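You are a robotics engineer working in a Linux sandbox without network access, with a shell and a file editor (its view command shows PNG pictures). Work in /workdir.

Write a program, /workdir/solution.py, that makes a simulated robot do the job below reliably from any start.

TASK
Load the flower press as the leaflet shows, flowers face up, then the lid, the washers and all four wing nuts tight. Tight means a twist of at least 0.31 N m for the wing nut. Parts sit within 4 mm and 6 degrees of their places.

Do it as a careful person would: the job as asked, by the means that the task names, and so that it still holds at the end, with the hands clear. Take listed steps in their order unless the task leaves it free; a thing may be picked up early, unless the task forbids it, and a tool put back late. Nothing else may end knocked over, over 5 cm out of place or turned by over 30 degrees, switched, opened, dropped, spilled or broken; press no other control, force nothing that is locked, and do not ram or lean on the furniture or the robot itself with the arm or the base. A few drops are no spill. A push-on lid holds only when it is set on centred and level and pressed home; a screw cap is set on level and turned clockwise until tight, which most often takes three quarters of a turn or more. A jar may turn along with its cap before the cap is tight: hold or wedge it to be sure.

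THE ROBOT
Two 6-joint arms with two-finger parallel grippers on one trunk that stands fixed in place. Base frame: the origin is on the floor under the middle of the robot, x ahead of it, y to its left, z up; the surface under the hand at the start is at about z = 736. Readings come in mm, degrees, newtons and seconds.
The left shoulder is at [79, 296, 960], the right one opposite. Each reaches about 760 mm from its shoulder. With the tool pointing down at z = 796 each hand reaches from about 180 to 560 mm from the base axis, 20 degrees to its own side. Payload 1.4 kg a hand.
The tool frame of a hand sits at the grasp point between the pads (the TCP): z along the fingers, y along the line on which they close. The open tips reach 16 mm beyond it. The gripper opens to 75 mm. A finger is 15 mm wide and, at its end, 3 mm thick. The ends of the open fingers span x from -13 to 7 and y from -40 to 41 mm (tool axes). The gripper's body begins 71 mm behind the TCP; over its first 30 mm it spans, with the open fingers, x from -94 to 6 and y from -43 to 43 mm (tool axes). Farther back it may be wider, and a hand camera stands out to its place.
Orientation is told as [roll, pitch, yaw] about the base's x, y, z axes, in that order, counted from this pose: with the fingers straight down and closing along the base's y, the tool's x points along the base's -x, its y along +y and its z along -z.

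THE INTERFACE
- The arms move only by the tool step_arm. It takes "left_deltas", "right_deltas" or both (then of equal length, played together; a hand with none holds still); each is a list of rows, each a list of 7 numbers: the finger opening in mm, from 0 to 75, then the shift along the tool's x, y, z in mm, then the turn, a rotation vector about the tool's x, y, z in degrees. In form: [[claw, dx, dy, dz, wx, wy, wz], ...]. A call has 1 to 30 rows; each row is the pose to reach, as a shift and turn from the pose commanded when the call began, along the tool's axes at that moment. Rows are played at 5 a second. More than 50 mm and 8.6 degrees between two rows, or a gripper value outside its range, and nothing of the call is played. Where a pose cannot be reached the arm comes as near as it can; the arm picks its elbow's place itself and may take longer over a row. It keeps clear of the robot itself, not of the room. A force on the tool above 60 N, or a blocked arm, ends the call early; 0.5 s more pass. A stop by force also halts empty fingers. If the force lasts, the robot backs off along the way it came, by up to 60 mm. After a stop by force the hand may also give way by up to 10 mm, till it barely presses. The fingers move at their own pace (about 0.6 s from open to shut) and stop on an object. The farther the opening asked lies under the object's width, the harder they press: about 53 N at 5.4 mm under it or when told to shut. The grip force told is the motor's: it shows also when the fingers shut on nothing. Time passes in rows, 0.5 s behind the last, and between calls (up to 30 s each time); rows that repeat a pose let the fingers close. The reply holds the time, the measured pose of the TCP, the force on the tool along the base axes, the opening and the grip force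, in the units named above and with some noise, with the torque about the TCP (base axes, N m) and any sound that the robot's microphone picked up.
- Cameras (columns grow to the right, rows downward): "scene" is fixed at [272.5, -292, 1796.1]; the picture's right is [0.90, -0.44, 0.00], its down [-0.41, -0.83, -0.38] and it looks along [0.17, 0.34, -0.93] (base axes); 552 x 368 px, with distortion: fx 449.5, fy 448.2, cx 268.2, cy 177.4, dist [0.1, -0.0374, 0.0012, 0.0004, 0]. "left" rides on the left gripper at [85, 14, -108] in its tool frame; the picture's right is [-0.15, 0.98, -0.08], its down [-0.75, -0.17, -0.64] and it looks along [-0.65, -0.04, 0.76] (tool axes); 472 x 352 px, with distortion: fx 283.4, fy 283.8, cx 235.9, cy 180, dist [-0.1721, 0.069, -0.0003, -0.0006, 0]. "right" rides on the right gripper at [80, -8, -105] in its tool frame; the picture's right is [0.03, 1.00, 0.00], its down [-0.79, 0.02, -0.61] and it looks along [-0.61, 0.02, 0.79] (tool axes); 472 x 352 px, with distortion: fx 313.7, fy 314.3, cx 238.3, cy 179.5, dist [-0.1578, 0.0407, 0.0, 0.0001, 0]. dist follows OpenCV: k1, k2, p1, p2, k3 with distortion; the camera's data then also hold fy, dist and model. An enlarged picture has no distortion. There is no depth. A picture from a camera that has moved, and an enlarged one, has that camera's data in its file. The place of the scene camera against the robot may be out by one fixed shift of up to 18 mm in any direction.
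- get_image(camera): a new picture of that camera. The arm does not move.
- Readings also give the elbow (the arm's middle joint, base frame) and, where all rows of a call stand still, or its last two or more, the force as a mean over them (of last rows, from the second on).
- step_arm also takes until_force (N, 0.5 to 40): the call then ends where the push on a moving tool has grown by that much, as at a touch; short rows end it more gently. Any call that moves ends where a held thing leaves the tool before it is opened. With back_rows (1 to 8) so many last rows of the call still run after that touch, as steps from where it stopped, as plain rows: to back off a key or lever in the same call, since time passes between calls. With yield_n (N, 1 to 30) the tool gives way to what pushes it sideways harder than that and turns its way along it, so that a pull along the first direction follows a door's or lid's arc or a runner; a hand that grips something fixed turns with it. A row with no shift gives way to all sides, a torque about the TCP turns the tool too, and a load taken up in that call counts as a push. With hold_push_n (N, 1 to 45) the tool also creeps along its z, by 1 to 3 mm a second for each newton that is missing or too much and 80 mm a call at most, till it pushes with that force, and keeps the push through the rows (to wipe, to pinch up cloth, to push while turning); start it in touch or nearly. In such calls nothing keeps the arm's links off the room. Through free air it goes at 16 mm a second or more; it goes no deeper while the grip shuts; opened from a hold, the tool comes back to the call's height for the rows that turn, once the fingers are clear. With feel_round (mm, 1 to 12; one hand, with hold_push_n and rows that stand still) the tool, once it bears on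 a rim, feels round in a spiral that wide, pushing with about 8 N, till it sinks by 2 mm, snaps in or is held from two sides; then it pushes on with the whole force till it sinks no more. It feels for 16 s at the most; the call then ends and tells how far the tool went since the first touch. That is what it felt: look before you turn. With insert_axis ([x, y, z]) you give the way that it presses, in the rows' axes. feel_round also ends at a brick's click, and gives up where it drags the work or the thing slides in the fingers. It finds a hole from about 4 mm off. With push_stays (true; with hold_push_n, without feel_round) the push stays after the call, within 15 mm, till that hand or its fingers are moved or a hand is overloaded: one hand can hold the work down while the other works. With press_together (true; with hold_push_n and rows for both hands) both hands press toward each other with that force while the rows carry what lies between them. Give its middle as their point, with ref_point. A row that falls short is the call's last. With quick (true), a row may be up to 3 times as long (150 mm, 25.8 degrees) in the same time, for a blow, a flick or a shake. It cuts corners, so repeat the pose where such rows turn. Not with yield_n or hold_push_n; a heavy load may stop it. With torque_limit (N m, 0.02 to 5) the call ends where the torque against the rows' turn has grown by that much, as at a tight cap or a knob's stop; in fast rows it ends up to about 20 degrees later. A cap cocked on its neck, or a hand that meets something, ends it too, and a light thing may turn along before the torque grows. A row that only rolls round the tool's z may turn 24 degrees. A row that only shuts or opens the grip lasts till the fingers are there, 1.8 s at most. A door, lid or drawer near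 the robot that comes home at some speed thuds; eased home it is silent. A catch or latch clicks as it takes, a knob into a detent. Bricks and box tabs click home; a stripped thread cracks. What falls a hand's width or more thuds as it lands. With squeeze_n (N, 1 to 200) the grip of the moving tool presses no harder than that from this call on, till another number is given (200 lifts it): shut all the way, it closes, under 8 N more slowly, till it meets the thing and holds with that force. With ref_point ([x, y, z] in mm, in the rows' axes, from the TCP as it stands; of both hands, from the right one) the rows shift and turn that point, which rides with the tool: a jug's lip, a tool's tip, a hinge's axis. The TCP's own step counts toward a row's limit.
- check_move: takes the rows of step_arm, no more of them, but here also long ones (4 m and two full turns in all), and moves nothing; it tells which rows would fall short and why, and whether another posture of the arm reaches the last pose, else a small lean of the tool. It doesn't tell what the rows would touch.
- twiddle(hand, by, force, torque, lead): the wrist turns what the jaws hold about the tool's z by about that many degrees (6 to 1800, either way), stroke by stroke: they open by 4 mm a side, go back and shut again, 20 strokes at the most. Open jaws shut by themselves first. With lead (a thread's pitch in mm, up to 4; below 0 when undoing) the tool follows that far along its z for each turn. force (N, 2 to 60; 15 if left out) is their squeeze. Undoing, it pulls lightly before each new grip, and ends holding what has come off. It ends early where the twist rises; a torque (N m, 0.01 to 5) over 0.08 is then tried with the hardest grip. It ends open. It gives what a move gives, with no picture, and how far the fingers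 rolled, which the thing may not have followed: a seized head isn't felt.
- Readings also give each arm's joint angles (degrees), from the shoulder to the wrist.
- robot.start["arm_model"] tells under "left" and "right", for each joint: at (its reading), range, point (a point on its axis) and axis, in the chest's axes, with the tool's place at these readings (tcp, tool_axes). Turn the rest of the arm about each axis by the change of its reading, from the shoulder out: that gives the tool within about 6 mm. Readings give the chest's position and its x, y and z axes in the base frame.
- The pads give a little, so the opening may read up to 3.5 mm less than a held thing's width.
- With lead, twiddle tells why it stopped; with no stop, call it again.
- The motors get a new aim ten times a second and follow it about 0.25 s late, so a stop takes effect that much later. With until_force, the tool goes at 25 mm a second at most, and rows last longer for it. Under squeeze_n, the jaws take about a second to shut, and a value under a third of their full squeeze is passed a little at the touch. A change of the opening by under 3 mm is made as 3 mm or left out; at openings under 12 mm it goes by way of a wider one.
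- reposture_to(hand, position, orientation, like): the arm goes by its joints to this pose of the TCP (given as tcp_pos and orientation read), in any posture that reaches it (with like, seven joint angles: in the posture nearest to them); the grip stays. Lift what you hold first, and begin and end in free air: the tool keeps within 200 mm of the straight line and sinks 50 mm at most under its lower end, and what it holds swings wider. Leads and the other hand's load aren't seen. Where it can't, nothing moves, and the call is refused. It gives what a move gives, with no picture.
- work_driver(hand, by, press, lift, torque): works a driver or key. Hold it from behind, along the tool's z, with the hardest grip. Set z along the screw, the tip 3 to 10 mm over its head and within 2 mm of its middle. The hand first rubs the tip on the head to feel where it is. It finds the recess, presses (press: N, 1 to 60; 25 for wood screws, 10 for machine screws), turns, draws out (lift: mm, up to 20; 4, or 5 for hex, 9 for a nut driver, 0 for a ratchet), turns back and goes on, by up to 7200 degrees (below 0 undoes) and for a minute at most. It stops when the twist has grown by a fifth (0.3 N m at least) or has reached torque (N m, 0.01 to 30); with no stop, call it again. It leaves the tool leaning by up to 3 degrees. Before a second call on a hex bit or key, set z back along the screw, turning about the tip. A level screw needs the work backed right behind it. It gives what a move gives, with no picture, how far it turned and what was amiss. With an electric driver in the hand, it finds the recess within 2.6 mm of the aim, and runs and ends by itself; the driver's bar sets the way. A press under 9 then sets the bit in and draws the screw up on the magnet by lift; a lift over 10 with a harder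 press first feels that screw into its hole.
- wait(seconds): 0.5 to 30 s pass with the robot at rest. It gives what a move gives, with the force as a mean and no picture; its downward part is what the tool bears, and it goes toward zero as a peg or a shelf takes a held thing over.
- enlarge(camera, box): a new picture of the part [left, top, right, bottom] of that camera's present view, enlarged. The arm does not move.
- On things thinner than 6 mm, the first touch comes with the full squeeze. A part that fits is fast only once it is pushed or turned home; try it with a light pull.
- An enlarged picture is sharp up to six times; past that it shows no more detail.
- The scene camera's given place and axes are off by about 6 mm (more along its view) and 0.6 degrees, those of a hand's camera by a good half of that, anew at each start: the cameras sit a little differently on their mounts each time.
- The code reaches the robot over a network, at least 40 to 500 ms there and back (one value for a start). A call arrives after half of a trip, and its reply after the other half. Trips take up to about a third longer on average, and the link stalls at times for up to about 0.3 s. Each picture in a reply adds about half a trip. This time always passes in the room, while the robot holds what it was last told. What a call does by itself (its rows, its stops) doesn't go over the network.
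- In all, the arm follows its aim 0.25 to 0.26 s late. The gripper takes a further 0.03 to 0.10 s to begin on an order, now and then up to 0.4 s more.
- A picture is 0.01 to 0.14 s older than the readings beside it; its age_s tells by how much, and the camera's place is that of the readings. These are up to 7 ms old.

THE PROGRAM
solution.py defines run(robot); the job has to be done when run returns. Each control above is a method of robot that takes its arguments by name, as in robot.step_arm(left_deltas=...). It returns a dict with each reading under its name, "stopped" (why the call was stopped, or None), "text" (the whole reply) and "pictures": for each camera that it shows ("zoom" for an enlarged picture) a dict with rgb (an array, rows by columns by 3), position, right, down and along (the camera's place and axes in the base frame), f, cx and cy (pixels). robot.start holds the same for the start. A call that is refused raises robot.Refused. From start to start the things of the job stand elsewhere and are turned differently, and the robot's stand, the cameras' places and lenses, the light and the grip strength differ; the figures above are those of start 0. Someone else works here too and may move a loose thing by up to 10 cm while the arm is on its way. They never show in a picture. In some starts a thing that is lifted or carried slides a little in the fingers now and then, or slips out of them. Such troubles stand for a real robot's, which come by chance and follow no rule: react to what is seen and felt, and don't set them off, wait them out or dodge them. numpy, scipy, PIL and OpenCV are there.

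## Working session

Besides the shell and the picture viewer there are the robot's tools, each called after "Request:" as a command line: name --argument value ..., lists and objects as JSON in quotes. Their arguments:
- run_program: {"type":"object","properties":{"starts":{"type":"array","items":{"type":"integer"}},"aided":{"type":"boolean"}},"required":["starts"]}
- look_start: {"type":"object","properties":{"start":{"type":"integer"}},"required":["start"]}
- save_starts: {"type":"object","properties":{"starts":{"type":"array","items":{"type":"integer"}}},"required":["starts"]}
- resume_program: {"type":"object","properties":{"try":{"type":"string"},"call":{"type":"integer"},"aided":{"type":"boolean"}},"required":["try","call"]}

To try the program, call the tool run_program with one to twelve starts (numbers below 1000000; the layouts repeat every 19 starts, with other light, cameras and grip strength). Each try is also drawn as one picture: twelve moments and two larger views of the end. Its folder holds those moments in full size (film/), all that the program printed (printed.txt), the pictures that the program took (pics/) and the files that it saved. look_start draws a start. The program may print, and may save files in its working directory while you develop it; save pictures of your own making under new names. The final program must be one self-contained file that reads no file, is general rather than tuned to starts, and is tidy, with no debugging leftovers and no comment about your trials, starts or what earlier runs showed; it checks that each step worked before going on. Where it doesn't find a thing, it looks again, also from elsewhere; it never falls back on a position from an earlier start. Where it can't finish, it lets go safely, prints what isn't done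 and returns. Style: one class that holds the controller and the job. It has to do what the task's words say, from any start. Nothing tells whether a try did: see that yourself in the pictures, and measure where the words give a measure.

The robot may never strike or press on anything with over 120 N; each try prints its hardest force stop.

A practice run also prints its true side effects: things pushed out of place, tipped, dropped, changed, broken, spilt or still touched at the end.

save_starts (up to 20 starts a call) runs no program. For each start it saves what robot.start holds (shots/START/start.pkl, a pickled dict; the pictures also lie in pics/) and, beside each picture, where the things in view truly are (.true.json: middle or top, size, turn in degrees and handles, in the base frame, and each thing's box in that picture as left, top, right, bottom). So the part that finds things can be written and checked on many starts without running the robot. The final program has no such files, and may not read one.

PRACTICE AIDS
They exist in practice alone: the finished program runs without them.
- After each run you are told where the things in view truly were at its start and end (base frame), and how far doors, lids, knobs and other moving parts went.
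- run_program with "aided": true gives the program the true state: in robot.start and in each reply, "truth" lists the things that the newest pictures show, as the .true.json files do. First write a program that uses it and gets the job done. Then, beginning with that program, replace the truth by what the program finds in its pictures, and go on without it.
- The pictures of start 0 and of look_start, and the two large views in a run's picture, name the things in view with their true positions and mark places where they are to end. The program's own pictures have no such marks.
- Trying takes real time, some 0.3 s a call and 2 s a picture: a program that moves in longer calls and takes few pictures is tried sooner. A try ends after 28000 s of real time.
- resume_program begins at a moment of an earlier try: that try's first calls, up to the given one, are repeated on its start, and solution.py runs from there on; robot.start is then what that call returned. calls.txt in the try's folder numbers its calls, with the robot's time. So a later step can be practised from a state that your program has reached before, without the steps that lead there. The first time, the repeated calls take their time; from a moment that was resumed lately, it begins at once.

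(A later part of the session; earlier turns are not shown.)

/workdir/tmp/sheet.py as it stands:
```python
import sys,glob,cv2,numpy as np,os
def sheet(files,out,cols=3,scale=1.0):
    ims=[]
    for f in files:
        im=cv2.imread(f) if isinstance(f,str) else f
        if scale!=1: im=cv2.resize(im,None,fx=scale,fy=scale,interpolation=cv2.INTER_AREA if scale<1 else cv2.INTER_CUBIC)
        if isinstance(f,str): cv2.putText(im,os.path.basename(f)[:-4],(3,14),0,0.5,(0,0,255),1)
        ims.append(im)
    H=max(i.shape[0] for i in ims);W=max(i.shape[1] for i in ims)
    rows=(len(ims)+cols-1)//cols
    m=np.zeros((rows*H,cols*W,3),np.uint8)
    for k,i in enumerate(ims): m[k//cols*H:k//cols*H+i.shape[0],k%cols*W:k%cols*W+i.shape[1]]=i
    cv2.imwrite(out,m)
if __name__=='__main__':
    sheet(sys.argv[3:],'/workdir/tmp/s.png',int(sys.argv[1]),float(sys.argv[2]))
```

```bash
cd /workdir && cat src/60_hands.py src/70_arrange.py
```

```text
    # ------------------------------------------------------------------ grasping

    SQUEEZE = {"card": 7, "lid": 50, "washer": 20, "nut": 25, "base": 25, "tray": 50}
    BARRED = 200.0

    def clearance(self, tool, claw, held=None):
        """How much room the hand has beside it in a pose; its fingertips may just touch the ground."""
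        hand = self.hand_at(shifted(tool, 3 * UP), claw)
        points = apply(hand.frame, self.hand_points(claw))
        room = points[:, 2].min() - self.table
        for other in self.others(held):
            near = points[self.outside(other, points) < 25]
            if len(near):
                room = min(room, self.distance(other, near), self.distance(hand, apply(other.frame, self.corners(other))))
        return room

    def strain(self, arm, tool, claw, held=None):
        """A cost for a pose that grows as reach and room get tight, and passes BARRED where they fail."""
        reach = min(self.solve(arm, shifted(tool, height * UP))[1] for height in (0, 45))
        if reach < 3:
            return 2 * self.BARRED - reach
        room = self.clearance(tool, claw, held)
        return 20 / min(reach, 25) + (10 / min(room, 5) if room > 2 else self.BARRED + 10 - 5 * room)

    def holds(self, thing):
        """Ways to take a thing: the spot under the fingertips, the hand's yaw against the thing's,
        how far ahead of the spot the fingers are, their pitch, roll and opening, and a cost."""
        around = range(0, 360, 15)
        if thing.kind == "tray":
            rim = thing.parts[1].points[:, 0].mean()
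            return [((rim, y, 5), yaw, 0, 0, 0, 26, 0) for y in (-70, 0, 70) for yaw in (-90, 90)]
        if thing.kind == "base" and any(part.kind == "lid" for part in self.fitted):
            return [((0, 0, 67), yaw, 0, pitch, 0, 45, pitch / 10) for yaw, pitch in product(around, (0, 20))]
        if thing.kind == "base":
            pairs = product((-52, 52), (0, 180), (0, 15, 30))
            return ([((x, 0, 54), yaw, 0, pitch, 0, 75, pitch / 20) for x, yaw, pitch in pairs]
                    + [((x, y, 58), yaw, 0, 35, 0, 26, 12) for x, y in self.STUDS for yaw in around[::2]])
        if thing.kind == "card":
            return [((0, 0, low), yaw, -13, 5, roll, 68, low + abs(roll))
                    for low, yaw, roll in product((-4.5, -2, -0.4), (0, 180), (0, -3, 3)) if low < -1 or not roll]
        if thing.kind == "lid":
            return [((0, 0, 17), yaw, 0, pitch, 0, 50, pitch / 10 + abs(wrap(yaw - 90, 180)) / 60)
                    for yaw, pitch in product(around, range(0, 45, 8))]
        if thing.kind == "washer":
            return [((0, 0, low), yaw, 0, pitch, roll, 32, low + pitch / 5 + abs(roll) / 3)
                    for low, yaw, pitch, roll in product((-4.5, -0.4), around, range(0, 45, 8), (0, -7, 7))
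                    if low < -1 or not roll]
        if lean(thing.frame) < 45:
            return [((0, 0, low), yaw, ahead, pitch, 0, 18, low / 3 + pitch / 5)
                    for (low, ahead), yaw, pitch in product(((6.5, 14), (9, 13), (11.5, 12)), (0, 180), (0, 15, 30))]
        to_stand_up = [(90, pitch, (45 - pitch) / 5) for pitch in (27, 36, 45) if lean(thing.frame) - pitch < 77]
        to_lay_better = [(yaw, pitch, 9 + pitch / 10) for yaw, pitch in product((-90, 90), (0, 20, 35))]
        by_wing_tips = [((0, 0, 13), yaw, 0, pitch, 0, claw, cost + (claw < 45))
                        for (yaw, pitch, cost), claw in product(to_stand_up + to_lay_better, (39, 45))]
        return by_wing_tips + [((0, 0, 9), yaw + half, 0, pitch, 0, 30 + abs(yaw) / 4, 18 + abs(yaw) / 5 + pitch / 10)
                               for yaw, half, pitch in product(range(-60, 61, 20), (0, 180), (0, 20, 35))]

    def grasp_pose(self, thing, spot, yaw, ahead, pitch, roll):
        """The tool's pose for one of a thing's holds; beside a lying nut the fingertips touch the ground."""
        yaw += bearing(thing.frame[:, 0])
        place = apply(thing.frame, np.multiply(spot, thing.scale)) + spin(yaw)[:, 0] * ahead
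        lowest = place[2] if lean(thing.frame) < 45 else apply(thing.frame, self.corners(thing))[:, 2].min() - 0.4
        tool = self.aimed(place, yaw, pitch, roll, point=(0.5 + pitch / 18, 0, 10))
        return shifted(tool, UP * (lowest - apply(tool, [(6.5, 0, 16), (-12, 0, 16)])[:, 2].min()))

    def choose_grasp(self, thing, errand):
        """The best hand and grasp for a thing, or None; errand gives the cost of what follows."""
        best, least = None, self.BARRED
        for *hold, claw, cost in sorted(self.holds(thing), key=lambda hold: hold[-1]):
            tool = self.grasp_pose(thing, *hold)
            cost += 3 * thing.tried.count(hold)
            for arm in self.arms if cost + 2.8 < least else ():
                total = cost + self.strain(arm, tool, claw)
                if total < least:
                    total += errand(arm, thing, inverse(tool) @ thing.frame)
                if total < least:
                    best, least = Record(arm=arm, hold=hold, claw=claw), total
        print('grasp', thing.kind, self.middle(thing), best and (best.arm.name, best.hold, best.claw, '%.1f' % least))  # DEV
        return best

    def seize(self, thing, grasp):
        """Closes a hand on a thing, unless the thing is no longer where it was."""
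        def goal(height=0):
            return shifted(self.grasp_pose(thing, *grasp.hold), height * UP)

        def seen(reach):
            view = self.close_up(arm, thing, 10)
            slant = norm(unit(self.middle(thing) - view.frame[:3, 3])[:2])
            return self.fit(thing, [view], [2, 2, 1.5 * slant ** 5, 0, 0, 3], reach) > 0.5

        arm, expected = grasp.arm, thing.frame
        self.travel(arm, goal(35), grasp.claw)
        there = seen(8) if thing.kind == "tray" else self.spot(thing, [self.close_up(arm, thing)])
        if not there or self.apart(thing, expected, thing.frame) > 12 or thing.frame[:, 0] @ expected[:, 0] < 0:
            return False
        self.move(arm, goal(22), goal(1), step=5)
        for attempt in range(4):
            if not seen(4):
                break
            self.settle(arm, goal(), within=0.7, angle=1.0, tries=4)
            print('   settled', gap(goal(), self.hand(arm)), arm.q)  # DEV
            if attempt and norm(gap(goal(), self.hand(arm))[:3]) < attempt + 0.3:
                return self.close_on(arm, thing)
        self.move(arm, shifted(self.hand(arm), 35 * UP))
        return False

    def close_on(self, arm, thing):
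        """Shuts a hand and notes how the thing has come to sit in it; tells whether it met the thing."""
        for rows in (4, 1, 1, 1):
            if self.opening(arm) - self.grip(arm, 0, rows, squeeze_n=self.SQUEEZE[thing.kind]) < 0.5:
                break
        view, before, found = self.close_up(arm, thing, 10), thing.frame, []
        tilt = 5 * (thing.kind == "nut")
        for yaw in (0, -15, 15, -30, 30) if thing.kind == "nut" else (0,):
            thing.frame = pose(spin(yaw), self.middle(thing)) @ shifted(before, -self.middle(thing))
            found.append((self.fit(thing, [view], [2, 2, 0.1 + tilt / 10, tilt, tilt, 3 + tilt], 4), thing.frame))
            thing.frame = before
        thing.frame = max(found, key=lambda pair: pair[0])[1]
        thing.taken_at, thing.width = self.hand(arm), self.opening(arm)
        thing.grip = inverse(thing.taken_at) @ thing.frame
        print('  seized', self.opening(arm), gap(self.hand(arm), self.grasp_pose(thing, *thing.tried[-1])))  # DEV
        if thing.width < 1.2:
            self.let_go(arm)
        return thing.width >= 1.2

    def pick_up(self, thing, errand):
        """Lifts a thing; returns the arm that holds it, or None once the thing has been looked for anew."""
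        grasp = self.choose_grasp(thing, errand)
        thing.tried.append(grasp and grasp.hold)
        if grasp and self.seize(thing, grasp):
            arm = grasp.arm
            arm.held, arm.load = thing, np.r_[UP * (thing.kind == "lid"), 0, 0, 0]
            if self.move(arm, shifted(self.hand(arm), 25 * UP), step=5) and self.see_held(arm):
                return arm
            if self.opening(arm) > 1.2:
                self.move(arm, shifted(thing.taken_at, 2 * UP), step=5)
            self.let_go(arm)
        elif thing.kind in ("nut", "washer") and thing.tried[-2:] == [None, None]:
            self.draw_clear(thing)
        if not self.inspect(self.nearer_arm(self.middle(thing)), thing, 30):
            self.forget(thing)
        return None

    def draw_clear(self, thing):
        """Draws a small thing that no grasp fits into the open, with the fingertips on top of it."""
        place, last, choices = self.middle(thing), thing.frame, [(self.BARRED, None, None, None)]
        for way in (40 * spin(angle)[:, 0] for angle in range(0, 360, 20)):
            lane = place + 5 * UP * (thing.kind == "washer") + np.outer((0.3, 0.6, 1, 1.3), way)
            thing.frame = shifted(last, way)
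            if min(self.distance(other, lane) for other in self.others(thing)) > 4:
                stuck = self.choose_grasp(thing, lambda *_: 0) is None
                for arm, yaw, pitch in product(self.arms, range(0, 360, 30), (0, 25, 50)):
                    tool = self.aimed(place + 3 * UP, yaw, pitch, point=(min(pitch, 6), 0, 16))
                    cost = sum(self.strain(arm, shifted(tool, shift), 6, thing) for shift in (0, way))
                    choices.append((cost + 40 * stuck + pitch / 5 + way[0] / 10, arm, shifted(tool, -7 * UP), way))
        _, arm, tool, way = min(choices, key=lambda choice: choice[0])
        thing.frame = last
        print('draw', '%.1f' % _, way, tool is not None and (bearing(-tool[:, 0]), lean(tool)))  # DEV
        if arm and self.travel(arm, shifted(tool, 30 * UP), 6):
            self.move(arm, tool, shifted(tool, way), shifted(tool, way + 30 * UP), step=4)
            thing.frame = shifted(last, 0.6 * way)

    def still_holds(self, arm):
        """Whether the fingers are as far apart as when they closed on what they hold."""
        return abs(self.opening(arm) - arm.held.width) < 0.5 + 0.3 * min(arm.held.width, 10)

    def see_held(self, arm, views=None, spread=(2.5, 1, 2.5, 1.5, 3, 2)):
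        """Measures how a thing sits in the fingers; tells whether it is still there."""
        thing, tool, found = arm.held, self.hand(arm), []
        thing.frame = tool @ thing.grip
        if not self.still_holds(arm):
            return False
        views = views or [self.close_up(arm, thing, 12)]
        for x, pitch in product((0, -5, 5), (0, -10, 10)):
            thing.frame = tool @ nudged(thing.grip, np.array([x, 0, 0, 0, pitch, 0]))
            found.append((self.fit(thing, views, spread, 4, tool), thing.frame))
            if found[0][0] > 0.72:
                break
        support, thing.frame = max(found, key=lambda pair: pair[0])
        print('   held %.2f %d' % (support, len(found)), gap(inverse(tool) @ thing.frame, thing.grip), self.opening(arm))  # DEV
        if support > 0.55:
            thing.grip = inverse(tool) @ thing.frame
        return support > 0.55

    def let_go(self, arm):
        """Opens a hand a little and draws it up."""
        if arm.held:
            arm.held.frame = self.hand(arm) @ arm.held.grip
        self.grip(arm, min(75, max(self.opening(arm) + 12, 18)))
        arm.held, arm.load = None, np.zeros(6)
        self.move(arm, shifted(self.hand(arm), 35 * UP), step=8)

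    def fetch(self, kind, face, errand):
        """Gets a loose thing of a kind into a hand, wherever it has got to; returns that arm."""
        searches = 0
        for _ in range(20):
            choice = [thing for thing in self.loose(kind) if thing.face == face]
            if not choice:
                searches += 1
                if searches > 3:
                    break
                self.take_stock([kind], [(500,), (250, 420, 590), (300, 470)][searches - 1])
                continue
            thing = min(choice, key=lambda thing: thing.frame[0, 3] + 3 * lean(thing.frame) + 150 * len(thing.tried))
            if lean(thing.frame) > 45:
                self.set_aside(thing)
                continue
            arm = self.pick_up(thing, errand)
            if arm:
                return arm
        raise RuntimeError(f"no {face or kind} could be {'picked up' if choice else 'found'}")

    def set_aside(self, nut, reserved=()):
        """Puts a nut on a free spot near the robot, as nearly upright as the hand can turn it."""
        arm = self.pick_up(nut, lambda arm, *_: 5 * (arm is self.left))
        if arm:
            nut.tried = []
            self.put_down(arm, self.berth(arm, nut, reserved))

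    def berth(self, arm, nut, reserved):
        """The tool's pose for setting a nut down; should it stay on its side, the next grasp can stand it up."""
        def placed(tilt, yaw=0, spot=np.zeros(3)):
            return self.resting(nut, spin(yaw) @ rot([tilt, 0, 0]), spot) @ inverse(nut.grip)

        def drop(tilt):
            return max(0.0, -apply(placed(tilt), self.hand_points(44))[:, 2].min())

        def awkward(tilt):
            pitch, roll = placed(tilt)[2, :2]
            return max(0, pitch - 0.56, -pitch - 0.72, abs(roll) - 0.2, drop(tilt) / 40 - 0.1)

        tilt = min((0, 10, 20, 28, 35, 41, 96, 118), key=awkward)
        spots = np.array(list(product(range(220, 420, 20), range(-380, 400, 20), [self.table + drop(tilt) + 0.5])))
        room = np.min([self.outside(other, spots) for other in (*self.others(nut), *reserved)], axis=0)
        stretch = np.abs(norm((spots - arm.shoulder)[:, :2]) - 290)
        merit = np.minimum(room, 55) - (stretch / 35) ** 2 - 25 * (spots[:, 1] > -130)
        choices = []
        for rank, spot in enumerate(spots[np.argsort(-merit)[:40:2]]):
            for yaw in range(0, 360, 15):
                cost = rank / 5 + self.strain(arm, placed(tilt, yaw, spot), 44, nut)
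                if tilt > 30 and cost < self.BARRED:
                    cost += min(self.strain(arm, self.aimed(spot + 15 * UP, yaw + 90, 45), 45, nut), 50)
                choices.append((cost, placed(tilt, yaw, spot)))
            if min(cost for cost, _ in choices) < rank + 8:
                break
        print('  berth', tilt, '%.1f' % drop(tilt), rank, *[(c, t[:3, 3], bearing(-t[:, 0])) for c, t in [min(choices, key=lambda pair: pair[0])]])  # DEV
        return min(choices, key=lambda pair: pair[0])[1]

    def put_down(self, arm, tool):
        """Lets go of the held thing with the hand in a pose, and looks where it has come to rest."""
        thing = arm.held
        if self.travel(arm, shifted(tool, 15 * UP)) and self.move(arm, tool, step=4):
            self.settle(arm, tool, within=(3, 3, 0.8), angle=2, tries=2)
        self.let_go(arm)
        if not self.inspect(arm, thing, 25):
            self.forget(thing)
    # ------------------------------------------------------------------ bringing the work within reach

    # How far ahead the press stands, and how it is turned.
    FOR_LOADING, FOR_TURNING = (340, 55), (360, 110)

    def footprint(self, thing, frame):
        half = np.abs(self.corners(thing)).max(0)
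        steps = np.linspace(-1, 1, 13)
        return apply(frame, np.array([*product(steps, (-1, 1), [0]), *product((-1, 1), steps, [0])]) * half)

    def route(self, thing, goal):
        """Poses by which a thing slides to a goal, as clear of the other large things as may be."""
        fixed = [other for other in self.others(thing) if other.kind in ("tray", "base", "lid", "card")
                 and self.outside(thing, self.middle(other)) > 0]
        whole, routes = gap(goal, thing.frame), []
        for share, aside, turn in product((0.3, 0.6, 0.9), range(-90, 91, 15), (0, 0.3, 0.7)):
            via = nudged(thing.frame, whole * np.repeat([share, turn], 3) + [0, aside, 0, 0, 0, 0])
            poses = [nudged(start, gap(end, start) * k / 8)
                     for start, end in ((thing.frame, via), (via, goal)) for k in range(1, 9)]
            prints = np.array([self.footprint(thing, frame) for frame in poses])
            room = np.min([np.full(16, 25)] + [self.outside(other, prints).min(1) for other in fixed], axis=0)
            routes.append((np.exp(-room / 6).sum() + abs(aside) / 100, poses))
        return min(routes, key=lambda pair: pair[0])[1]

    def drag(self, thing, goal):
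        """Clears the way, then slides a thing toward a goal for as far as one grasp allows."""
        def reached(arm, grip):
            return [*(self.solve(arm, frame @ inverse(grip))[1] > 3 for frame in route), False].index(False)

        def in_way(nut):
            room = [self.outside(ghost, self.middle(nut)) for ghost in (thing, *swept[1:])]
            cramped = room[-1] < 45 + lean(nut.frame) / 2 and None not in nut.tried
            return room[0] > 0 and (min(room[1:]) < 32 or cramped)

        route = self.route(thing, goal)
        swept = [Record(parts=thing.parts, scale=thing.scale, frame=frame) for frame in route]
        for _ in range(10):
            for nut in sorted(filter(in_way, self.loose("nut")), key=lambda nut: len(nut.tried))[:1]:
                self.set_aside(nut, swept)
        grasp = self.choose_grasp(thing, lambda arm, _, grip: len(route) - reached(arm, grip))
        thing.tried.append(grasp and grasp.hold)
        if grasp and self.seize(thing, grasp):
            arm = grasp.arm
            steps = route[:max(1, reached(arm, thing.grip))]
            level = [shifted(frame, UP * (thing.frame - frame)[2, 3]) for frame in steps]
            self.move(arm, *(frame @ inverse(thing.grip) for frame in level), step=8)
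            self.relocate(thing, self.hand(arm) @ thing.grip)
            self.let_go(arm)
            thing.tried = []

    def relocate(self, thing, frame):
        """Notes that a thing has slid to a new pose, with all that lies on it."""
        frame = pose(spin(bearing(frame[:, 0])), np.r_[frame[:2, 3], thing.frame[2, 3]])
        for other in self.others(thing):
            if other.kind not in ("tray", "base") and self.outside(thing, self.middle(other)) < 0:
                other.frame = frame @ inverse(thing.frame) @ other.frame
        thing.frame = frame

    def press_site(self, ahead, turn):
        """A pose of the press, about so far ahead and turned so, that both hands reach, clear of the nut tray."""
        fixed = [thing for thing in self.things if thing.kind in ("tray", "lid") and thing is not self.card_tray]
        choices = []
        for x, y, yaw in product(range(-30, 10, 5), range(-60, 130, 10), (-10, 0, 7)):
            site = pose(spin(turn + yaw), [ahead + x, y, self.table])
            room = min(self.outside(thing, self.footprint(self.press, site)).min() for thing in fixed)
            choices.append((2 * abs(x) + abs(y + 10) + 2 * abs(yaw) + 8 * max(22 - room, 0), site))
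        return min(choices, key=lambda pair: pair[0])[1]

    def tray_berth(self, tray, site):
        """The nearest pose of the card tray in which all cards are in reach and the press has room."""
        cards = np.array([card.frame[:3, 3] for card in self.loose("card") if self.outside(tray, card.frame[:3, 3]) < 0]
                         + [tray.frame[:3, 3]])
        choices = []
        for x, y in product(range(-260, 1, 10), range(-150, 200, 10)):
            frame = shifted(tray.frame, [x, y, 0])
            edge = self.footprint(tray, frame)
            faults = [norm((cards + [x, y, 0] - self.left.shoulder)[:, :2]).max() - 490,
                      125 - norm(edge - site[:3, 3]).min(), 190 - edge[:, 0].min(), frame[1, 3] - 410]
            choices.append((np.hypot(x, y) + 20 * np.maximum(faults, 0).sum(), frame))
        return min(choices, key=lambda pair: pair[0])[1]

    def shift_tray(self, tray, goal):
        for _ in range(4):
            if norm(self.footprint(tray, goal) - self.footprint(tray, tray.frame)).max() < 25:
                return
            self.drag(tray, goal)
            self.take_stock([], [tray.frame[0, 3] - 30], [self.left])
        raise RuntimeError("the card tray could not be slid to its place")

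    def shift_press(self, goal):
        for _ in range(6):
            if abs(wrap(bearing(goal[:, 0]) - bearing(self.press.frame[:, 0]))) > 90:
                goal = goal @ pose(spin(180))
            off = gap(goal, self.press.frame)
            if norm(off[:2]) < 25 and abs(off[5]) < 10:
                return
            self.drag(self.press, goal)
            self.find_press()
        raise RuntimeError("the press could not be slid within reach")

    def find_press(self):
        """Finds the press again, with a hand that is free."""
        arm = self.nearer_arm(self.press.frame[:3, 3])
        arm = self.other(arm) if arm.held else arm
        if not any(self.inspect(arm, self.press, half) for half in (40, 130, 200)):
            raise RuntimeError("the press is no longer to be found")

    def measure_press(self):
        """Gets the kit's size and the press's height from pictures all around."""
        views = []
        for arm in self.arms:
            for yaw, slant in ((90, 0), (0, 30), (45, 42), (135, 18)):
                self.peer(arm, self.middle(self.press), 230, yaw, slant)
                views.append(self.close_up(arm, self.press))
        for reach in (5, 2):
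            support = self.fit(self.press, views, [2, 2, 1.5, 0, 0, 2, 0.02], reach)
        print('measure', support, self.scale, self.press.scale, self.press.frame[:3, 3] - self.table * UP)  # DEV
        if support < 0.7:
            self.press.scale, self.press.frame[2, 3] = self.scale, self.table
            self.find_press()
        self.rescale(self.press.scale)
        return support >= 0.7
```

```bash
cd /workdir && cat src/80_load.py src/85_screw.py
```

```text
    # ------------------------------------------------------------------ loading the press

    PROBES = [(0, 0), (0, 0), (1.2, 0), (-1.2, 0), (0, 1), (0, -1), (2.4, 0), (-2.4, 0)]

    def seats(self, kind, place, face):
        """The poses on the press in which a part may end; all flowers point the same way."""
        yaws = range(0, 360, 180 if kind in ("card", "lid") else 15)
        flowers = [part for part in self.fitted if part.face not in (None, "spacer")]
        if flowers and face not in (None, "spacer"):
            yaws = [bearing(flowers[0].seat[:, 0])]
        return [pose(spin(yaw), np.multiply(place, self.scale)) for yaw in yaws]

    def install(self, kind, place, face=None):
        """Fetches a part and sets it on the press, until it is seen to sit there."""
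        def best_seat(arm, thing, grip):
            claw = {"card": 60, "lid": 36, "washer": 28, "nut": 18}[kind]
            tools = [shifted(self.press.frame @ seat @ inverse(grip), 7 * UP) for seat in seats]
            costs = [self.strain(arm, tool, claw, thing) for tool in tools]
            return min(costs), seats[np.argmin(costs)]

        seats = self.seats(kind, place, face)
        for _ in range(6):
            arm = self.fetch(kind, face, lambda *how: best_seat(*how)[0])
            part = arm.held
            part.seat = best_seat(arm, part, part.grip)[1]
            if self.lower_onto_studs(arm, part):
                self.let_go(arm)
            elif self.opening(arm) > 1.5:
                self.put_down(arm, part.taken_at)
                continue
            else:
                self.let_go(arm)
            last = part.frame
            arrived = norm(gap(last, self.press.frame @ part.seat)[:2]) < 15
            if arrived and any(self.sits(arm, part, yaw) for yaw in (None, 0, 90)):
                self.forget(part)
                self.fitted.append(part)
                if kind == "lid":
                    on_top = [solid(apply(part.seat, piece.points * self.scale) / self.scale) for piece in part.parts]
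                    self.press.parts = on_top + self.press.parts
                self.mark(face or kind)  # DEV
                return
            part.frame = last
            if not self.inspect(arm, part, 50):
                self.forget(part)
        raise RuntimeError(f"the {face or kind} could not be set on the press")

    def lower_onto_studs(self, arm, part):
        """Threads the held part past the tips of the studs and dowels; tells whether it got to its seat."""
        release = part.seat[2, 3] + {"card": 4.5, "washer": 8.0}.get(part.kind, 0.0)
        gates = np.multiply([self.STUD_TOP] + [self.DOWEL_TOP] * (part.kind == "card"), self.scale)
        if not self.approach(arm, part, gates[0]):
            return False
        self.move(arm, self.over_seat(part, gates[0] + 10), step=5)
        for gate in gates:
            if not any(self.pass_gate(arm, part, gate, max(gate - 9, release), probe) for probe in self.PROBES):
                return False
        if release < gates[-1] - 10:
            self.bring(arm, part, release, 1.2)
        return True

    def approach(self, arm, part, height):
        """Carries the held part to where the press shows past it; tells whether both are seen there."""
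        for _ in range(4):
            before = self.press.frame
            self.travel(arm, self.lookout(arm, part, height))
            part.frame = self.hand(arm) @ part.grip
            if not self.still_holds(arm):
                return False
            if not self.see_press(self.look(arm)):
                self.find_press()
            elif norm(gap(self.press.frame, before)) < 6:
                self.press.sighted = self.press.frame
                return self.see_both(arm, part, height)
        return False

    def pass_gate(self, arm, part, gate, below, probe):
        """Lines the held part up over tips of a height and lowers it; tells whether it went past them."""
        aside = spin(bearing(self.hand(arm)[:, 0])) @ np.r_[probe, 0]
        for _ in range(5):
            if not self.still_holds(arm):
                return False
            self.bring(arm, part, gate + 2, 0.4, aside)
            if not self.see_both(arm, part, gate):
                return False
            off = gap(self.over_seat(part, gate + 2, aside) @ part.grip, part.frame)
            print('   off', off)  # DEV
            if norm(off[:2]) + abs(off[5]) * (part.kind in ("card", "lid")) < (0.9 if part.kind == "card" else 0.6):
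                break
        self.bring(arm, part, max(gate - 1.5, below), 0.55, aside)
        self.bring(arm, part, below, 1.5, aside)
        if part.kind == "lid" and (self.hand(arm) - self.over_seat(part, below))[2, 3] > 5:
            spiral = [aside + spin(45 * k)[:, 0] * (1 + k / 10) for k in range(25)]
            self.move(arm, *(self.over_seat(part, below, shift) for shift in spiral + [aside]))
            print('   stirred', gap(self.over_seat(part, below), self.hand(arm)))  # DEV
        if not self.see_both(arm, part, gate):
            return False
        corners = apply(inverse(self.press.frame) @ part.frame, part.parts[0].points * [1, 1, 0] * part.scale)
        height = corners[:, 2].max() if part.kind == "card" else corners[:, 2].mean()
        print('  gate %.1f %.1f' % (height - gate, below - gate), gap(inverse(self.press.frame) @ part.frame, part.seat), self.ft(arm), self.n)  # DEV
        if height < max(gate - 4, below + 2.5):
            return True
        self.bring(arm, part, gate + 4, 2, aside)
        return False

    def over_seat(self, part, height, aside=(0, 0, 0)):
        """The tool's pose that has the held part at a height above the press's foot."""
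        frame = shifted(self.press.frame @ part.seat, aside + UP * (height - part.seat[2, 3]))
        return frame @ inverse(part.grip)

    def bring(self, arm, part, height, within, aside=(0, 0, 0)):
        goal = self.over_seat(part, height, aside)
        if norm(gap(goal, self.hand(arm))[:3]) > 5:
            self.move(arm, goal, step=2.5)
        angle = within * np.array([1.5, 1.5, 0.8]) if part.kind in ("card", "lid") else 2.5
        ok = self.settle(arm, goal, part.grip[:3, 3], (within, within, max(within, 0.8)), angle, int(1.7 / within ** 2) + 1)
        print('   bring %.1f' % height, ok, gap(goal @ part.grip, self.hand(arm) @ part.grip), self.n)  # DEV

    def lookout(self, arm, part, height):
        """A pose near the one over the seat from which the camera sees the studs past the held part."""
        studs = self.STUDS * self.scale if part.kind in ("card", "lid") else [part.seat[:2, 3]]
        marks = apply(self.press.frame, [(x + dx, y + dy, z * self.scale) for (x, y), dx, dy, z
                                         in product(studs, (-3, 3), (-3, 3), (60, 68, 75))])
        lens, choices = self.lenses[arm.name], []
        for x, y, z in product(*[(0, -12, 12, -40, 40, -60, 60)] * 2, (10, 22)) if part.kind != "card" else [(0, 0, 10)]:
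            tool = self.over_seat(part, height + z, self.press.frame[:3, :3] @ [x, y, 0])
            view = Record(rgb=lens["rgb"], f=lens["f"], centre=np.array([lens["cx"], lens["cy"]]),
                          frame=tool @ arm.mount, tool=tool, opening=self.opening(arm))
            part.frame = tool @ part.grip
            seen = self.in_sight(view, marks) & ~self.hides(part, view.frame[:3, 3], marks, 1)
            choices.append((seen.mean() - norm([x, y, z]) / 200 - (self.solve(arm, tool)[1] < 3), tool))
        return max(choices, key=lambda pair: pair[0])[1]

    def see_both(self, arm, part, height):
        """Measures the held part and the press in the same pictures; tells whether the part is still held."""
        large = part.kind in ("card", "lid")
        part.frame, target = self.hand(arm) @ part.grip, self.over_seat(part, height - 6) @ part.grip
        views = [self.look(arm, np.vstack([self.around(apply(frame, (x, 0, 0)), 40 if large else 20)
                                           for frame in (part.frame, target)])) for x in ((-55, 55) if large else (0,))]
        if not self.see_held(arm, views):
            return False
        if part.kind == "lid":
            self.press.frame = self.press.sighted
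            self.fit(self.press, views + [self.look(arm)], [0.7, 0.7, 0.2, 0, 0, 0.3], 2.5)
        elif not self.see_press(self.look(arm)):
            return False
        elif large:
            self.fit(self.press, views, [1, 1, 0.3, 0, 0, 0.7], 2)
        else:
            stud = self.make_thing("stud", self.press.frame @ pose(None, part.seat[:3, 3] * [1, 1, 0]))
            support = self.fit(stud, views, [0.6, 0.6, 0, 0, 0, 0], 2)
            print('   stud %.2f' % support, apply(inverse(self.press.frame), stud.frame[:3, 3])[:2] - part.seat[:2, 3], self.press.frame[2, 3] - self.table)  # DEV
            if support > 0.5:
                part.seat = pose(part.seat, [*apply(inverse(self.press.frame), stud.frame[:3, 3])[:2], part.seat[2, 3]])
        return True

    def see_press(self, view):
        """Follows the press in a wide picture; tells whether it is still about where it was."""
        last = self.press.frame
        if self.fit(self.press, [view], [3, 3, 1, 0, 0, 2], 6) > 0.72:
            return True
        self.press.frame = last
        return self.spot(self.press, [view])

    def sits(self, arm, part, yaw):
        """Whether a part that was let go lies on its seat, seen from where the hand is or with it at a yaw."""
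        part.frame = self.press.frame @ part.seat
        if yaw is None:
            self.move(arm, self.raised(arm, self.hand(arm)))
        else:
            self.peer(arm, self.middle(part), 240, yaw, 24)
        if not self.see_press(self.look(arm)):
            self.find_press()
        part.frame = seat = self.press.frame @ part.seat
        if part.kind == "nut":
            return self.see_nut(arm, part)
        view = self.close_up(arm, part, 12)
        support = self.fit(part, [view], [1.5, 1.5, 0.5, 1, 2, 2], 4)
        there = support > 0.55 and self.looks_right(part, view)
        print('   support %.2f' % support)  # DEV
        off = gap(part.frame, seat)
        print('  sits', there, off)  # DEV
        return there and norm(off[:3]) < 3.5 and lean(part.frame) < (9 if part.kind == "washer" else 3)
    # ------------------------------------------------------------------ turning the nuts

    # Heights of a nut when set on its stud, just short of its washer and home; the read twist to stop at, in N m.
    STARTED, SNUG, HOME, TIGHT = 65.0, 60.3, 59.0, 0.62

    def see_nut(self, arm, nut):
        """Measures a nut's turn, and its height against the stud's tip; tells whether it is on the stud."""
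        nut.frame = self.press.frame @ nut.seat
        view, found = self.close_up(arm, nut, 6), []
        for yaw in sorted(range(-90, 90, 15), key=abs):
            nut.frame = self.press.frame @ nut.seat @ pose(spin(yaw))
            found.append((self.fit(nut, [view], [1, 1, 0, 0, 0, 6], 3), nut.frame))
            if found[-1][0] > 0.82:
                break
        support, nut.frame = max(found, key=lambda pair: pair[0])
        if support < 0.68 or not self.looks_right(nut, view):
            print('   no nut %.2f' % support)  # DEV
            return False
        seen, stud = nut.frame, self.make_thing("stud", self.press.frame @ pose(None, nut.seat[:3, 3] * [1, 1, 0]))
        nut.seat = pose(inverse(self.press.frame) @ seen, np.minimum(nut.seat[:3, 3], self.STARTED * self.scale))
        nut.frame = self.press.frame @ nut.seat
        if self.fit(stud, [view], [0.7, 0.7, 0, 0, 0, 0], 1.5) < 0.5:
            print('   no tip')  # DEV
            return False
        ray = seen[:3, 3] + 9 * UP - view.frame[:3, 3]
        nut.frame = shifted(seen, ray * ((stud.frame - seen)[:2, 3] @ ray[:2]) / (ray[:2] @ ray[:2]))
        seat = inverse(self.press.frame) @ nut.frame
        print('   nut %.2f' % support, seat[:3, 3] / self.scale, '%.1f' % bearing(seat[:, 0]), 'press', self.press.frame[:3, 3], '%.1f' % bearing(self.press.frame[:, 0]), self.n)  # DEV
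        if norm(self.STUDS * self.scale - seat[:2, 3]).min() > 3:
            return False
        nut.seat = seat
        return True

    def astride(self, nut, yaw, height=0):
        """The tool's pose with a finger on either side of a nut's hub."""
        return self.aimed(apply(self.press.frame, nut.seat[:3, 3]) + height * UP, yaw, point=(0, 0, 18.5))

    def stroke(self, arm, nut):
        """The yaws at which a hand begins and ends a stroke on a nut."""
        yaws = bearing(self.press.frame[:3, 3] - arm.shoulder) + np.arange(135, -136, -3)
        yaws = [yaw for yaw in yaws if self.solve(arm, self.astride(nut, yaw))[1] > 8]
        if len(yaws) < 30:
            raise RuntimeError("the press has got out of the hands' reach")
        return yaws[0] - (yaws[0] - bearing((self.press.frame @ nut.seat)[:, 0])) % 180, yaws[-1]

    def wind(self, arm, start, goal, pace):
        """Link angles along a straight move in which the hand turns the way that its wrist allows."""
        facing = bearing(goal[:3, 3] - arm.shoulder)
        turn = wrap(bearing(-start[:, 0]) - facing) - wrap(bearing(-goal[:, 0]) - facing)
        back = np.r_[(start - goal)[:3, 3], 0, 0, turn]
        shares = np.linspace(1, 0, int(np.abs(back).max() / pace) + 2)[1:]
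        return [self.solve(arm, nudged(goal, back * share))[0] for share in shares]

    def brace(self, arm):
        """Holds shut fingers beside an end of the press, so that it cannot turn along with a nut."""
        frame = self.press.frame @ pose(spin(90 - 90 * arm.side * np.sign(self.press.frame[1, 0])))
        place = apply(frame, np.array([58, -48, 56]) * self.scale - [0, 4.5, 0])
        slant = np.clip(wrap(78 * arm.side - bearing(frame[:, 0])), -45, -3)
        goal = self.aimed(place, bearing(frame[:, 0]) + slant, -50, point=(7, 0, 16))
        if norm(gap(goal, self.hand(arm))[:3]) > 15:
            self.travel(arm, shifted(goal, -12 * frame[:3, 1]), 0)
        if norm(gap(goal, self.hand(arm))[:3]) > 3:
            self.move(arm, goal, step=3)

    def hover(self, arm, nut, braced):
        """Winds the open hand back above a nut and looks; returns the next stroke, or None if no nut is there."""
        for _ in range(6):
            if braced:
                self.brace(self.other(arm))
            elif not self.other(arm).parked:
                self.park(self.other(arm))
            first, last = self.stroke(arm, nut)
            here, above = self.hand(arm), self.astride(nut, first, 20)
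            if norm(gap(above, here)[:2]) < 75 and lean(here) > 170:
                lifted = shifted(here, UP * (above - here)[2, 3])
                self.drive(arm, self.line(arm, here, lifted, 10) + self.wind(arm, lifted, above, 20), 42)
            else:
                self.cross(arm, above, 42)
            if not (self.see_press(self.look(arm)) and self.see_nut(arm, nut)):
                self.find_press()
                self.shift_press(self.press_site(*self.FOR_TURNING))
                continue
            first += wrap(bearing(nut.frame[:, 0]) - first, 180)
            goal = self.astride(nut, first, 20)
            if norm(gap(goal, above)) < 12 and self.solve(arm, goal)[1] > 2:
                return first, last
        self.fitted = [part for part in self.fitted if part is not nut]
        return None

    def take_hub(self, arm, nut, yaw):
        """Grips a nut across its hub; tells whether the fingers are as far apart as the hub is wide."""
        self.move(arm, self.astride(nut, yaw, 17), self.astride(nut, yaw), step=6)
        self.settle(arm, self.astride(nut, yaw), (0, 0, 14), within=1.0, angle=2, tries=3)
        self.grip(arm, 0, squeeze_n=200)
        print('  hub', self.opening(arm), '%.0f' % yaw, self.n)  # DEV
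        return 11 < self.opening(arm) / self.scale < 15.5

    def turn_to(self, arm, nut, yaw, pace):
        """Turns the gripped nut until the hand is at a yaw; returns the twist that is felt then."""
        self.drive(arm, self.wind(arm, self.hand(arm), self.astride(nut, yaw), pace))
        nut.seat = pose(spin(yaw - bearing(self.press.frame[:, 0])), nut.seat[:3, 3])
        print('   turned %.0f' % yaw, gap(self.astride(nut, yaw), self.hand(arm)), self.opening(arm), self.ft(arm), self.hand(self.other(arm))[:2, 3])  # DEV
        return self.now[arm.name + "_ft_torque"][2]

    def run_down(self, arm, nut):
        """Screws a nut down until it is about to meet its washer."""
        for _ in range(30):
            stroke = self.hover(arm, nut, braced=False)
            if not stroke or nut.seat[2, 3] < self.SNUG * self.scale:
                return
            twist = self.take_hub(arm, nut, stroke[0]) and self.turn_to(arm, nut, stroke[1], 13)
            self.grip(arm, 42, 2)
            if twist > 0.22:
                return
        raise RuntimeError("a wing nut does not go down its stud")

    def lean_in(self, arm, twist):
        """Lets the hand on a nut and the one that braces take up a twist together."""
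        push = self.press.frame[:3, 1] * arm.side * np.sign(self.press.frame[1, 0]) * twist / 0.12
        rows = {}
        for each, load in ((arm, np.r_[push, -twist * UP]), (self.other(arm), np.r_[-push, 0, 0, 0])):
            q = self.joints_for(each, each.aim)[0] + self.effort(each, each.q, load - each.load)
            aim = self.chain(each, np.clip(q, *(each.range + [0.3, -0.3]).T))[0]
            rows[each.name + "_deltas"] = [self.row(each, each.claw, aim)]
            each.aim, each.load = aim, load
        if self.call("step_arm", quick=True, **rows)["stopped"]:
            for each in self.arms:
                self.anchor(each)

    def tighten(self, arm, nut):
        """Turns a nut on, in ever shorter steps, until its twist is well past what counts as tight."""
        twist = 0.0
        for _ in range(16):
            stroke = self.hover(arm, nut, braced=True)
            if not stroke:
                return
            if twist > self.TIGHT:
                nut.tight = nut.seat[2, 3] < (self.HOME + 1.5) * self.scale
                if nut.tight:
                    return
                twist = 0.0
            yaw, last = stroke
            gripped = self.take_hub(arm, nut, yaw)
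            while gripped and yaw > last and twist <= self.TIGHT:
                if twist - 0.2 > -arm.load[5]:
                    self.lean_in(arm, twist - 0.12)
                yaw = max(last, yaw - np.clip(80 * (self.TIGHT - twist), 7, 45))
                twist = self.turn_to(arm, nut, yaw, 7)
                self.tell(arm, nut)  # DEV
            self.lean_in(arm, 0.0)
            self.grip(arm, 42, 2)
        raise RuntimeError("a wing nut does not get tight")
```

```bash
cd /workdir && cat dev/harness.py && cat tmp/ev.py tmp/pv.py tmp/tw.py && ls runs | tail -30
```

```text
import sys,pickle,os,time,glob,traceback
from fp import *
np.set_printoptions(precision=2,suppress=True,linewidth=200)
T0=time.time()
class Dev(FlowerPress):
    budget=600; marked=0; between=1100
    def __init__(s,robot,resume=None):
        global T0; T0=time.time()
        if resume:
            s.__dict__.update(pickle.load(open('/workdir/runs/'+resume,'rb'))); s.robot=robot
            if 'left_tcp_pos' in robot.start: s.now=robot.start
            for a in s.arms: a.load=np.zeros(6)+a.load*(np.ndim(a.load)>0)
        else:
            super().__init__(robot); s.n=0; s.truth0=robot.start.get('truth'); s.key='%.0f_%.0f_%.0f'%tuple(s.scene_pose[:3,3])
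        s.vfile=open('views.pkl','ab')
    def call(s,control,**kw):
        if time.time()-T0>Dev.budget or (Dev.budget<1e9 and time.time()-max(T0,Dev.marked)>Dev.between) or (Dev.budget<1e9 and os.path.exists('/workdir/STOP')): Dev.budget=1e9; raise KeyError('dev budget')
        s.n+=1
        r=super().call(control,**kw)
        if r.get('truth'): s.truth=r['truth']
        if control not in('enlarge','get_image'):
            odd=[l for l in r['text'].split('\n') if not l.startswith(('stops so far','time_s','left_','right_','chest','left joints','right joints'))]
            if odd: print('  [%d %s]'%(s.n,control),odd)
        return r
    def look(s,*a,**k):
        v=super().look(*a,**k); v.n=s.n; v.truth=getattr(s,'truth',None)
        d=dict(v.__dict__); d.pop('rgb'); pickle.dump(d,s.vfile); s.vfile.flush(); return v
    def mark(s,name):
        s.call('wait',seconds=0.5); Dev.marked=time.time()
        pickle.dump({k:v for k,v in s.__dict__.items() if k not in('robot','vfile')},open(f'ck_{s.n}.pkl','wb')); print('CK',name,s.n,'t=%.0f real=%.0f'%(s.now['time_s'],time.time()-T0))
    def calibrate(s):
        f=f'/workdir/cache/{s.key}.pkl'
        if os.path.exists(f):
            d=pickle.load(open(f,'rb')); s.table=d['table']; s.table_tone=d['tone']
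            for a in s.arms: a.offset,a.foot,a.mount=d[a.name]; s.anchor(a); s.park(a)
        else:
            super().calibrate()
            d=dict(table=s.table,tone=s.table_tone,**{a.name:(a.offset,a.foot,a.mount) for a in s.arms})
            pickle.dump(d,open(s.key+'.cal','wb'))
            try: pickle.dump(d,open(f,'wb'))
            except OSError: pass
    def job(s,first=0,last=6):
        try:
            for f in [s.calibrate,s.get_to_know,s.arrange,s.load_cards,s.close_press,s.fasten][first:last]: f(); s.mark('STEP '+f.__name__)
            s.withdraw(); print('SUCCESS')
        except Exception: traceback.print_exc(file=sys.stdout); s.mark('fail')
    def see(s):
        s.call('get_image',camera='scene'); T=list(s.truth)
        for c in('left','right'):
            s.call('get_image',camera=c); T+=[t for t in s.truth if not any(t['name']==u['name'] and norm(np.array(t['centre'])-u['centre'])<3 for u in T)]
        s.truth=T
    def tp(s,name,near=None):
        s.see(); t=s.true(name,near,True)[0]; print('   T',t['name'],t['centre'],t['yaw'],t['tilt']); return np.array(t['centre']),t['yaw']
    def tell(s,arm,nut):
        if not s.truth0: return
        s.look(arm); p=apply(s.press.frame,nut.seat[:3,3])
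        print('      T',[(t['centre'],t['yaw']) for t in s.true('lid',None,True)[:1]+s.true('nut',p,True)[:1]],arm.load[5])
    def ft(s,a): return np.r_[s.now.get(a.name+'_mean force',s.now[a.name+'_force']),s.now[a.name+'_ft_torque']]
    def true(s,name,near=None,fresh=False):
        T=[t for t in (s.truth if fresh else s.truth0) if name in t['name'] and ('tray' in name or 'tray' not in t['name'])]
        if near is not None: T.sort(key=lambda t:norm(np.array(t['centre'][:2])-near[:2]))
        return T
def views(run):
    out={}; f=open(f'/workdir/runs/{run}/views.pkl','rb'); pics=sorted(glob.glob(f'/workdir/runs/{run}/pics/*zoom.png'),key=lambda p:int(os.path.basename(p).split('_')[0]))
    while True:
        try: d=pickle.load(f)
        except EOFError:
            for v,p in zip(list(out.values())[::-1],pics[::-1]): v.file=p
            return out
        out[d['n']]=LazyView(run=run,**d)
class LazyView(Record):
    def __getattr__(s,k):
        if k!='rgb': raise AttributeError(k)
        s.rgb=cv2.imread(s.file)[...,::-1].copy(); return s.rgb
def offline(run,ck=None):
    f=f'/workdir/runs/{run}/ck_{ck}.pkl' if ck else min(glob.glob(f'/workdir/runs/{run}/ck_*.pkl'),key=lambda f:int(f.split('_')[-1][:-4]))
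    s=Dev.__new__(Dev); s.__dict__.update(pickle.load(open(f,'rb')))
    for a in s.arms: a.load=np.zeros(6)
    return s
def grid(v,frame,half,pitch,step):
    "picture on the xy plane of frame; rows x, columns y, grid lines every step"
    n=[int(2*h/pitch) for h in half]
    im=np.ascontiguousarray(FlowerPress.rectify(v,frame@pose(None,[-half[0],-half[1],0]),n,pitch)[...,::-1]); o=im.copy()
    for a in np.arange(-(max(half)//step),max(half)//step+1)*step:
        r,c=int(round((a+half[0])/pitch)),int(round((a+half[1])/pitch))
        cv2.line(o,(0,r),(n[1],r),(255,255,0)); cv2.line(o,(c,0),(c,n[0]),(255,255,0))
        for i in(im,o): cv2.putText(i,'%g'%a,(0,r),0,0.35,(0,0,255)); cv2.putText(i,'%g'%a,(c,10),0,0.35,(0,0,255))
    return cv2.addWeighted(im,.7,o,.3,0)
def overlay(s,v,things,z=1):
    im=cv2.resize(np.ascontiguousarray(v.rgb[...,::-1]),None,fx=z,fy=z)
    for t in things:
        for p in s.project(v,s.outline(t,v)[0]): cv2.circle(im,tuple((((p+.5)*z-.5)*16).astype(int)),8,(0,255,0),-1,cv2.LINE_AA,4)
    return im
def label(im,t):
    cv2.putText(im,t,(2,12),0,.45,(0,0,255)); return im
def from_truth(s,t):
    n=t['name']; kind='base' if 'base' in n else 'lid' if 'lid' in n else 'washer' if 'washer' in n else 'nut' if 'nut' in n else 'card'
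    return s.make_thing(kind,pose(spin(t['yaw']),np.array(t['centre'])-UP*t['size'][2]/2),n.split()[0] if kind=='card' else None)
"""ev.py RUN from_regex to_regex : compact events"""
import sys,re
def ev(run,a,b,maxl=14):
    on=False; out=[]; line=''
    for l in open(f'/workdir/runs/{run}/log.txt'):
        if not on: on=re.search(a,l); continue
        B=[x.split() for x in re.findall(r'\[([-\d. e+]*?)\]',l)]; w=l.split()
        if l.startswith('grasp'):
            out.append(line); m=re.search(r"\('(\w)\w+', \[(.*)\], (.*?), '(.*)'",l)
            line=' %s %s %s'%(w[1][:4],','.join('%.0f'%float(x) for x in B[0]),(m[1]+m[2].replace(' ','')+' c'+m[4]) if m else 'None')
        elif l.startswith('   spot'): line+=' s%s/%s'%(w[2][1:],w[3][1:]) if w[1]!='base' else ' B'+w[3][1:]
        elif l.startswith('   settled'): line+='.' if max(abs(float(x)) for x in B[0][:3])<2.5 else '!'
        elif l.startswith('  seized'): line+=' GRIP'+w[1]
        elif l.startswith('   held'): line+=' h'+w[1][1:] if float(w[1])<0.7 or w[2]!='1' else ''
        elif l.startswith('  gate'): line+=' g'+w[1]
        elif l.startswith('   support'): line+=' sup'+w[1]
        elif l.startswith('  sits'): line+=' SITS'+w[1][0]
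        elif l.startswith('  berth'): line+=' berth'+w[1]
        elif l.startswith('   stirred'): line+=' stir'
        elif l.startswith('draw'): line+=' DRAW'+w[1]
        elif l.startswith('   no '): line+=' '+l.strip()
        elif l.startswith('   nut'): line+=' nut'+B[0][2]
        elif l.startswith('  ['): line+=' '+l.strip()[:90]
        elif l.startswith('CK'): line+=' CK '+' '.join(w[1:3])
        if re.search(b,l): break
    out.append(line); out=[o for o in out if o]
    print('==',run,len(out)); print('\n'.join(o[:230] for o in out[:maxl]))
if __name__=='__main__':
    for r in sys.argv[4:]: ev(r,sys.argv[1],sys.argv[2],int(sys.argv[3]))
"""pv.py RUN kind lo hi [cols scale] | RUN kind n1,n2,...  contact sheet of views with nearest truth of kind"""
import sys; sys.path.insert(0,'/workdir/dev'); sys.path.insert(0,'/workdir/tmp')
from harness import *
from sheet import sheet
run,kind=sys.argv[1:3]; V=views(run); a=sys.argv[3:]
if ',' in a[0]: ns=[int(n) for n in a[0].split(',') if n]; a=a[1:]
else: ns=[n for n in V if int(a[0])<=n<=int(a[1])]; a=a[2:]
cols,sc=(int(a[0]),float(a[1])) if a else (5,0.62)
ims=[]
for n in ns[:25]:
    v=V[n]; im=cv2.resize(np.ascontiguousarray(v.rgb[...,::-1]),None,fx=sc,fy=sc,interpolation=cv2.INTER_AREA)
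    T=[t for t in v.truth or [] if kind in t['name'] and 'tray' not in t['name']]
    T.sort(key=lambda t:norm(FlowerPress.project(v,t['centre'])-[236,176]))
    txt='%d %s '%(n,v.name[0])+(' '.join('%d'%c for c in T[0]['centre'])+' y%d t%d'%(T[0]['yaw'],T[0]['tilt']) if T else '')
    cv2.rectangle(im,(0,0),(300,15),(255,255,255),-1); ims.append(label(im,txt))
sheet(ims,'/workdir/tmp/s.png',cols); print(len(ns))
import sys,re
for run in sys.argv[1:]:
    print('==',run); line=''
    on=False
    for l in open(f'/workdir/runs/{run}/log.txt'):
        if l.startswith('  hub'): on=True
        m=re.match(r'   nut [\d.]+ \[(.*?)\] (\S+) press \[(.*?)\] (\S+) (\d+)',l)
        if m: z=m[1].split()[2]; py=m[4]; pp=[round(float(x)) for x in m[3].split()[:2]]; n=m[5]
        if not on: continue
        if m: line+=f'\n  z={z} p={pp},{py} n={n}'
        elif l.startswith('  hub'): line+=' hub '+l.split()[1]+' @'+l.split()[2]
        elif l.startswith('   turned'):
            g=re.findall(r'\[(.*?)\]',l); o=re.search(r'\] ([\d.]+) \[',l)[1]
            line+=' %s:%s'%(l.split()[1],g[1].split()[5])
        elif l.startswith('CK'): line+='\n'+l.strip()
        elif l.startswith('grasp base'): line+=' DRAG'
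        elif 'no nut' in l or 'no tip' in l or l.startswith('  ['): line+=' '+l.strip()[:100]
    print(line)
018_start8
019_start0
020_start0
021_start0
022_start0
023_start0
024_start0
025_start0
026_start0
027_start0
028_start0
028_start1
028_start2
028_start3
028_start4
028_start5
028_start6
028_start8
029_start0
029_start10
029_start11
029_start12
029_start13
029_start14
029_start15
029_start16
029_start17
029_start18
029_start7
029_start9
```

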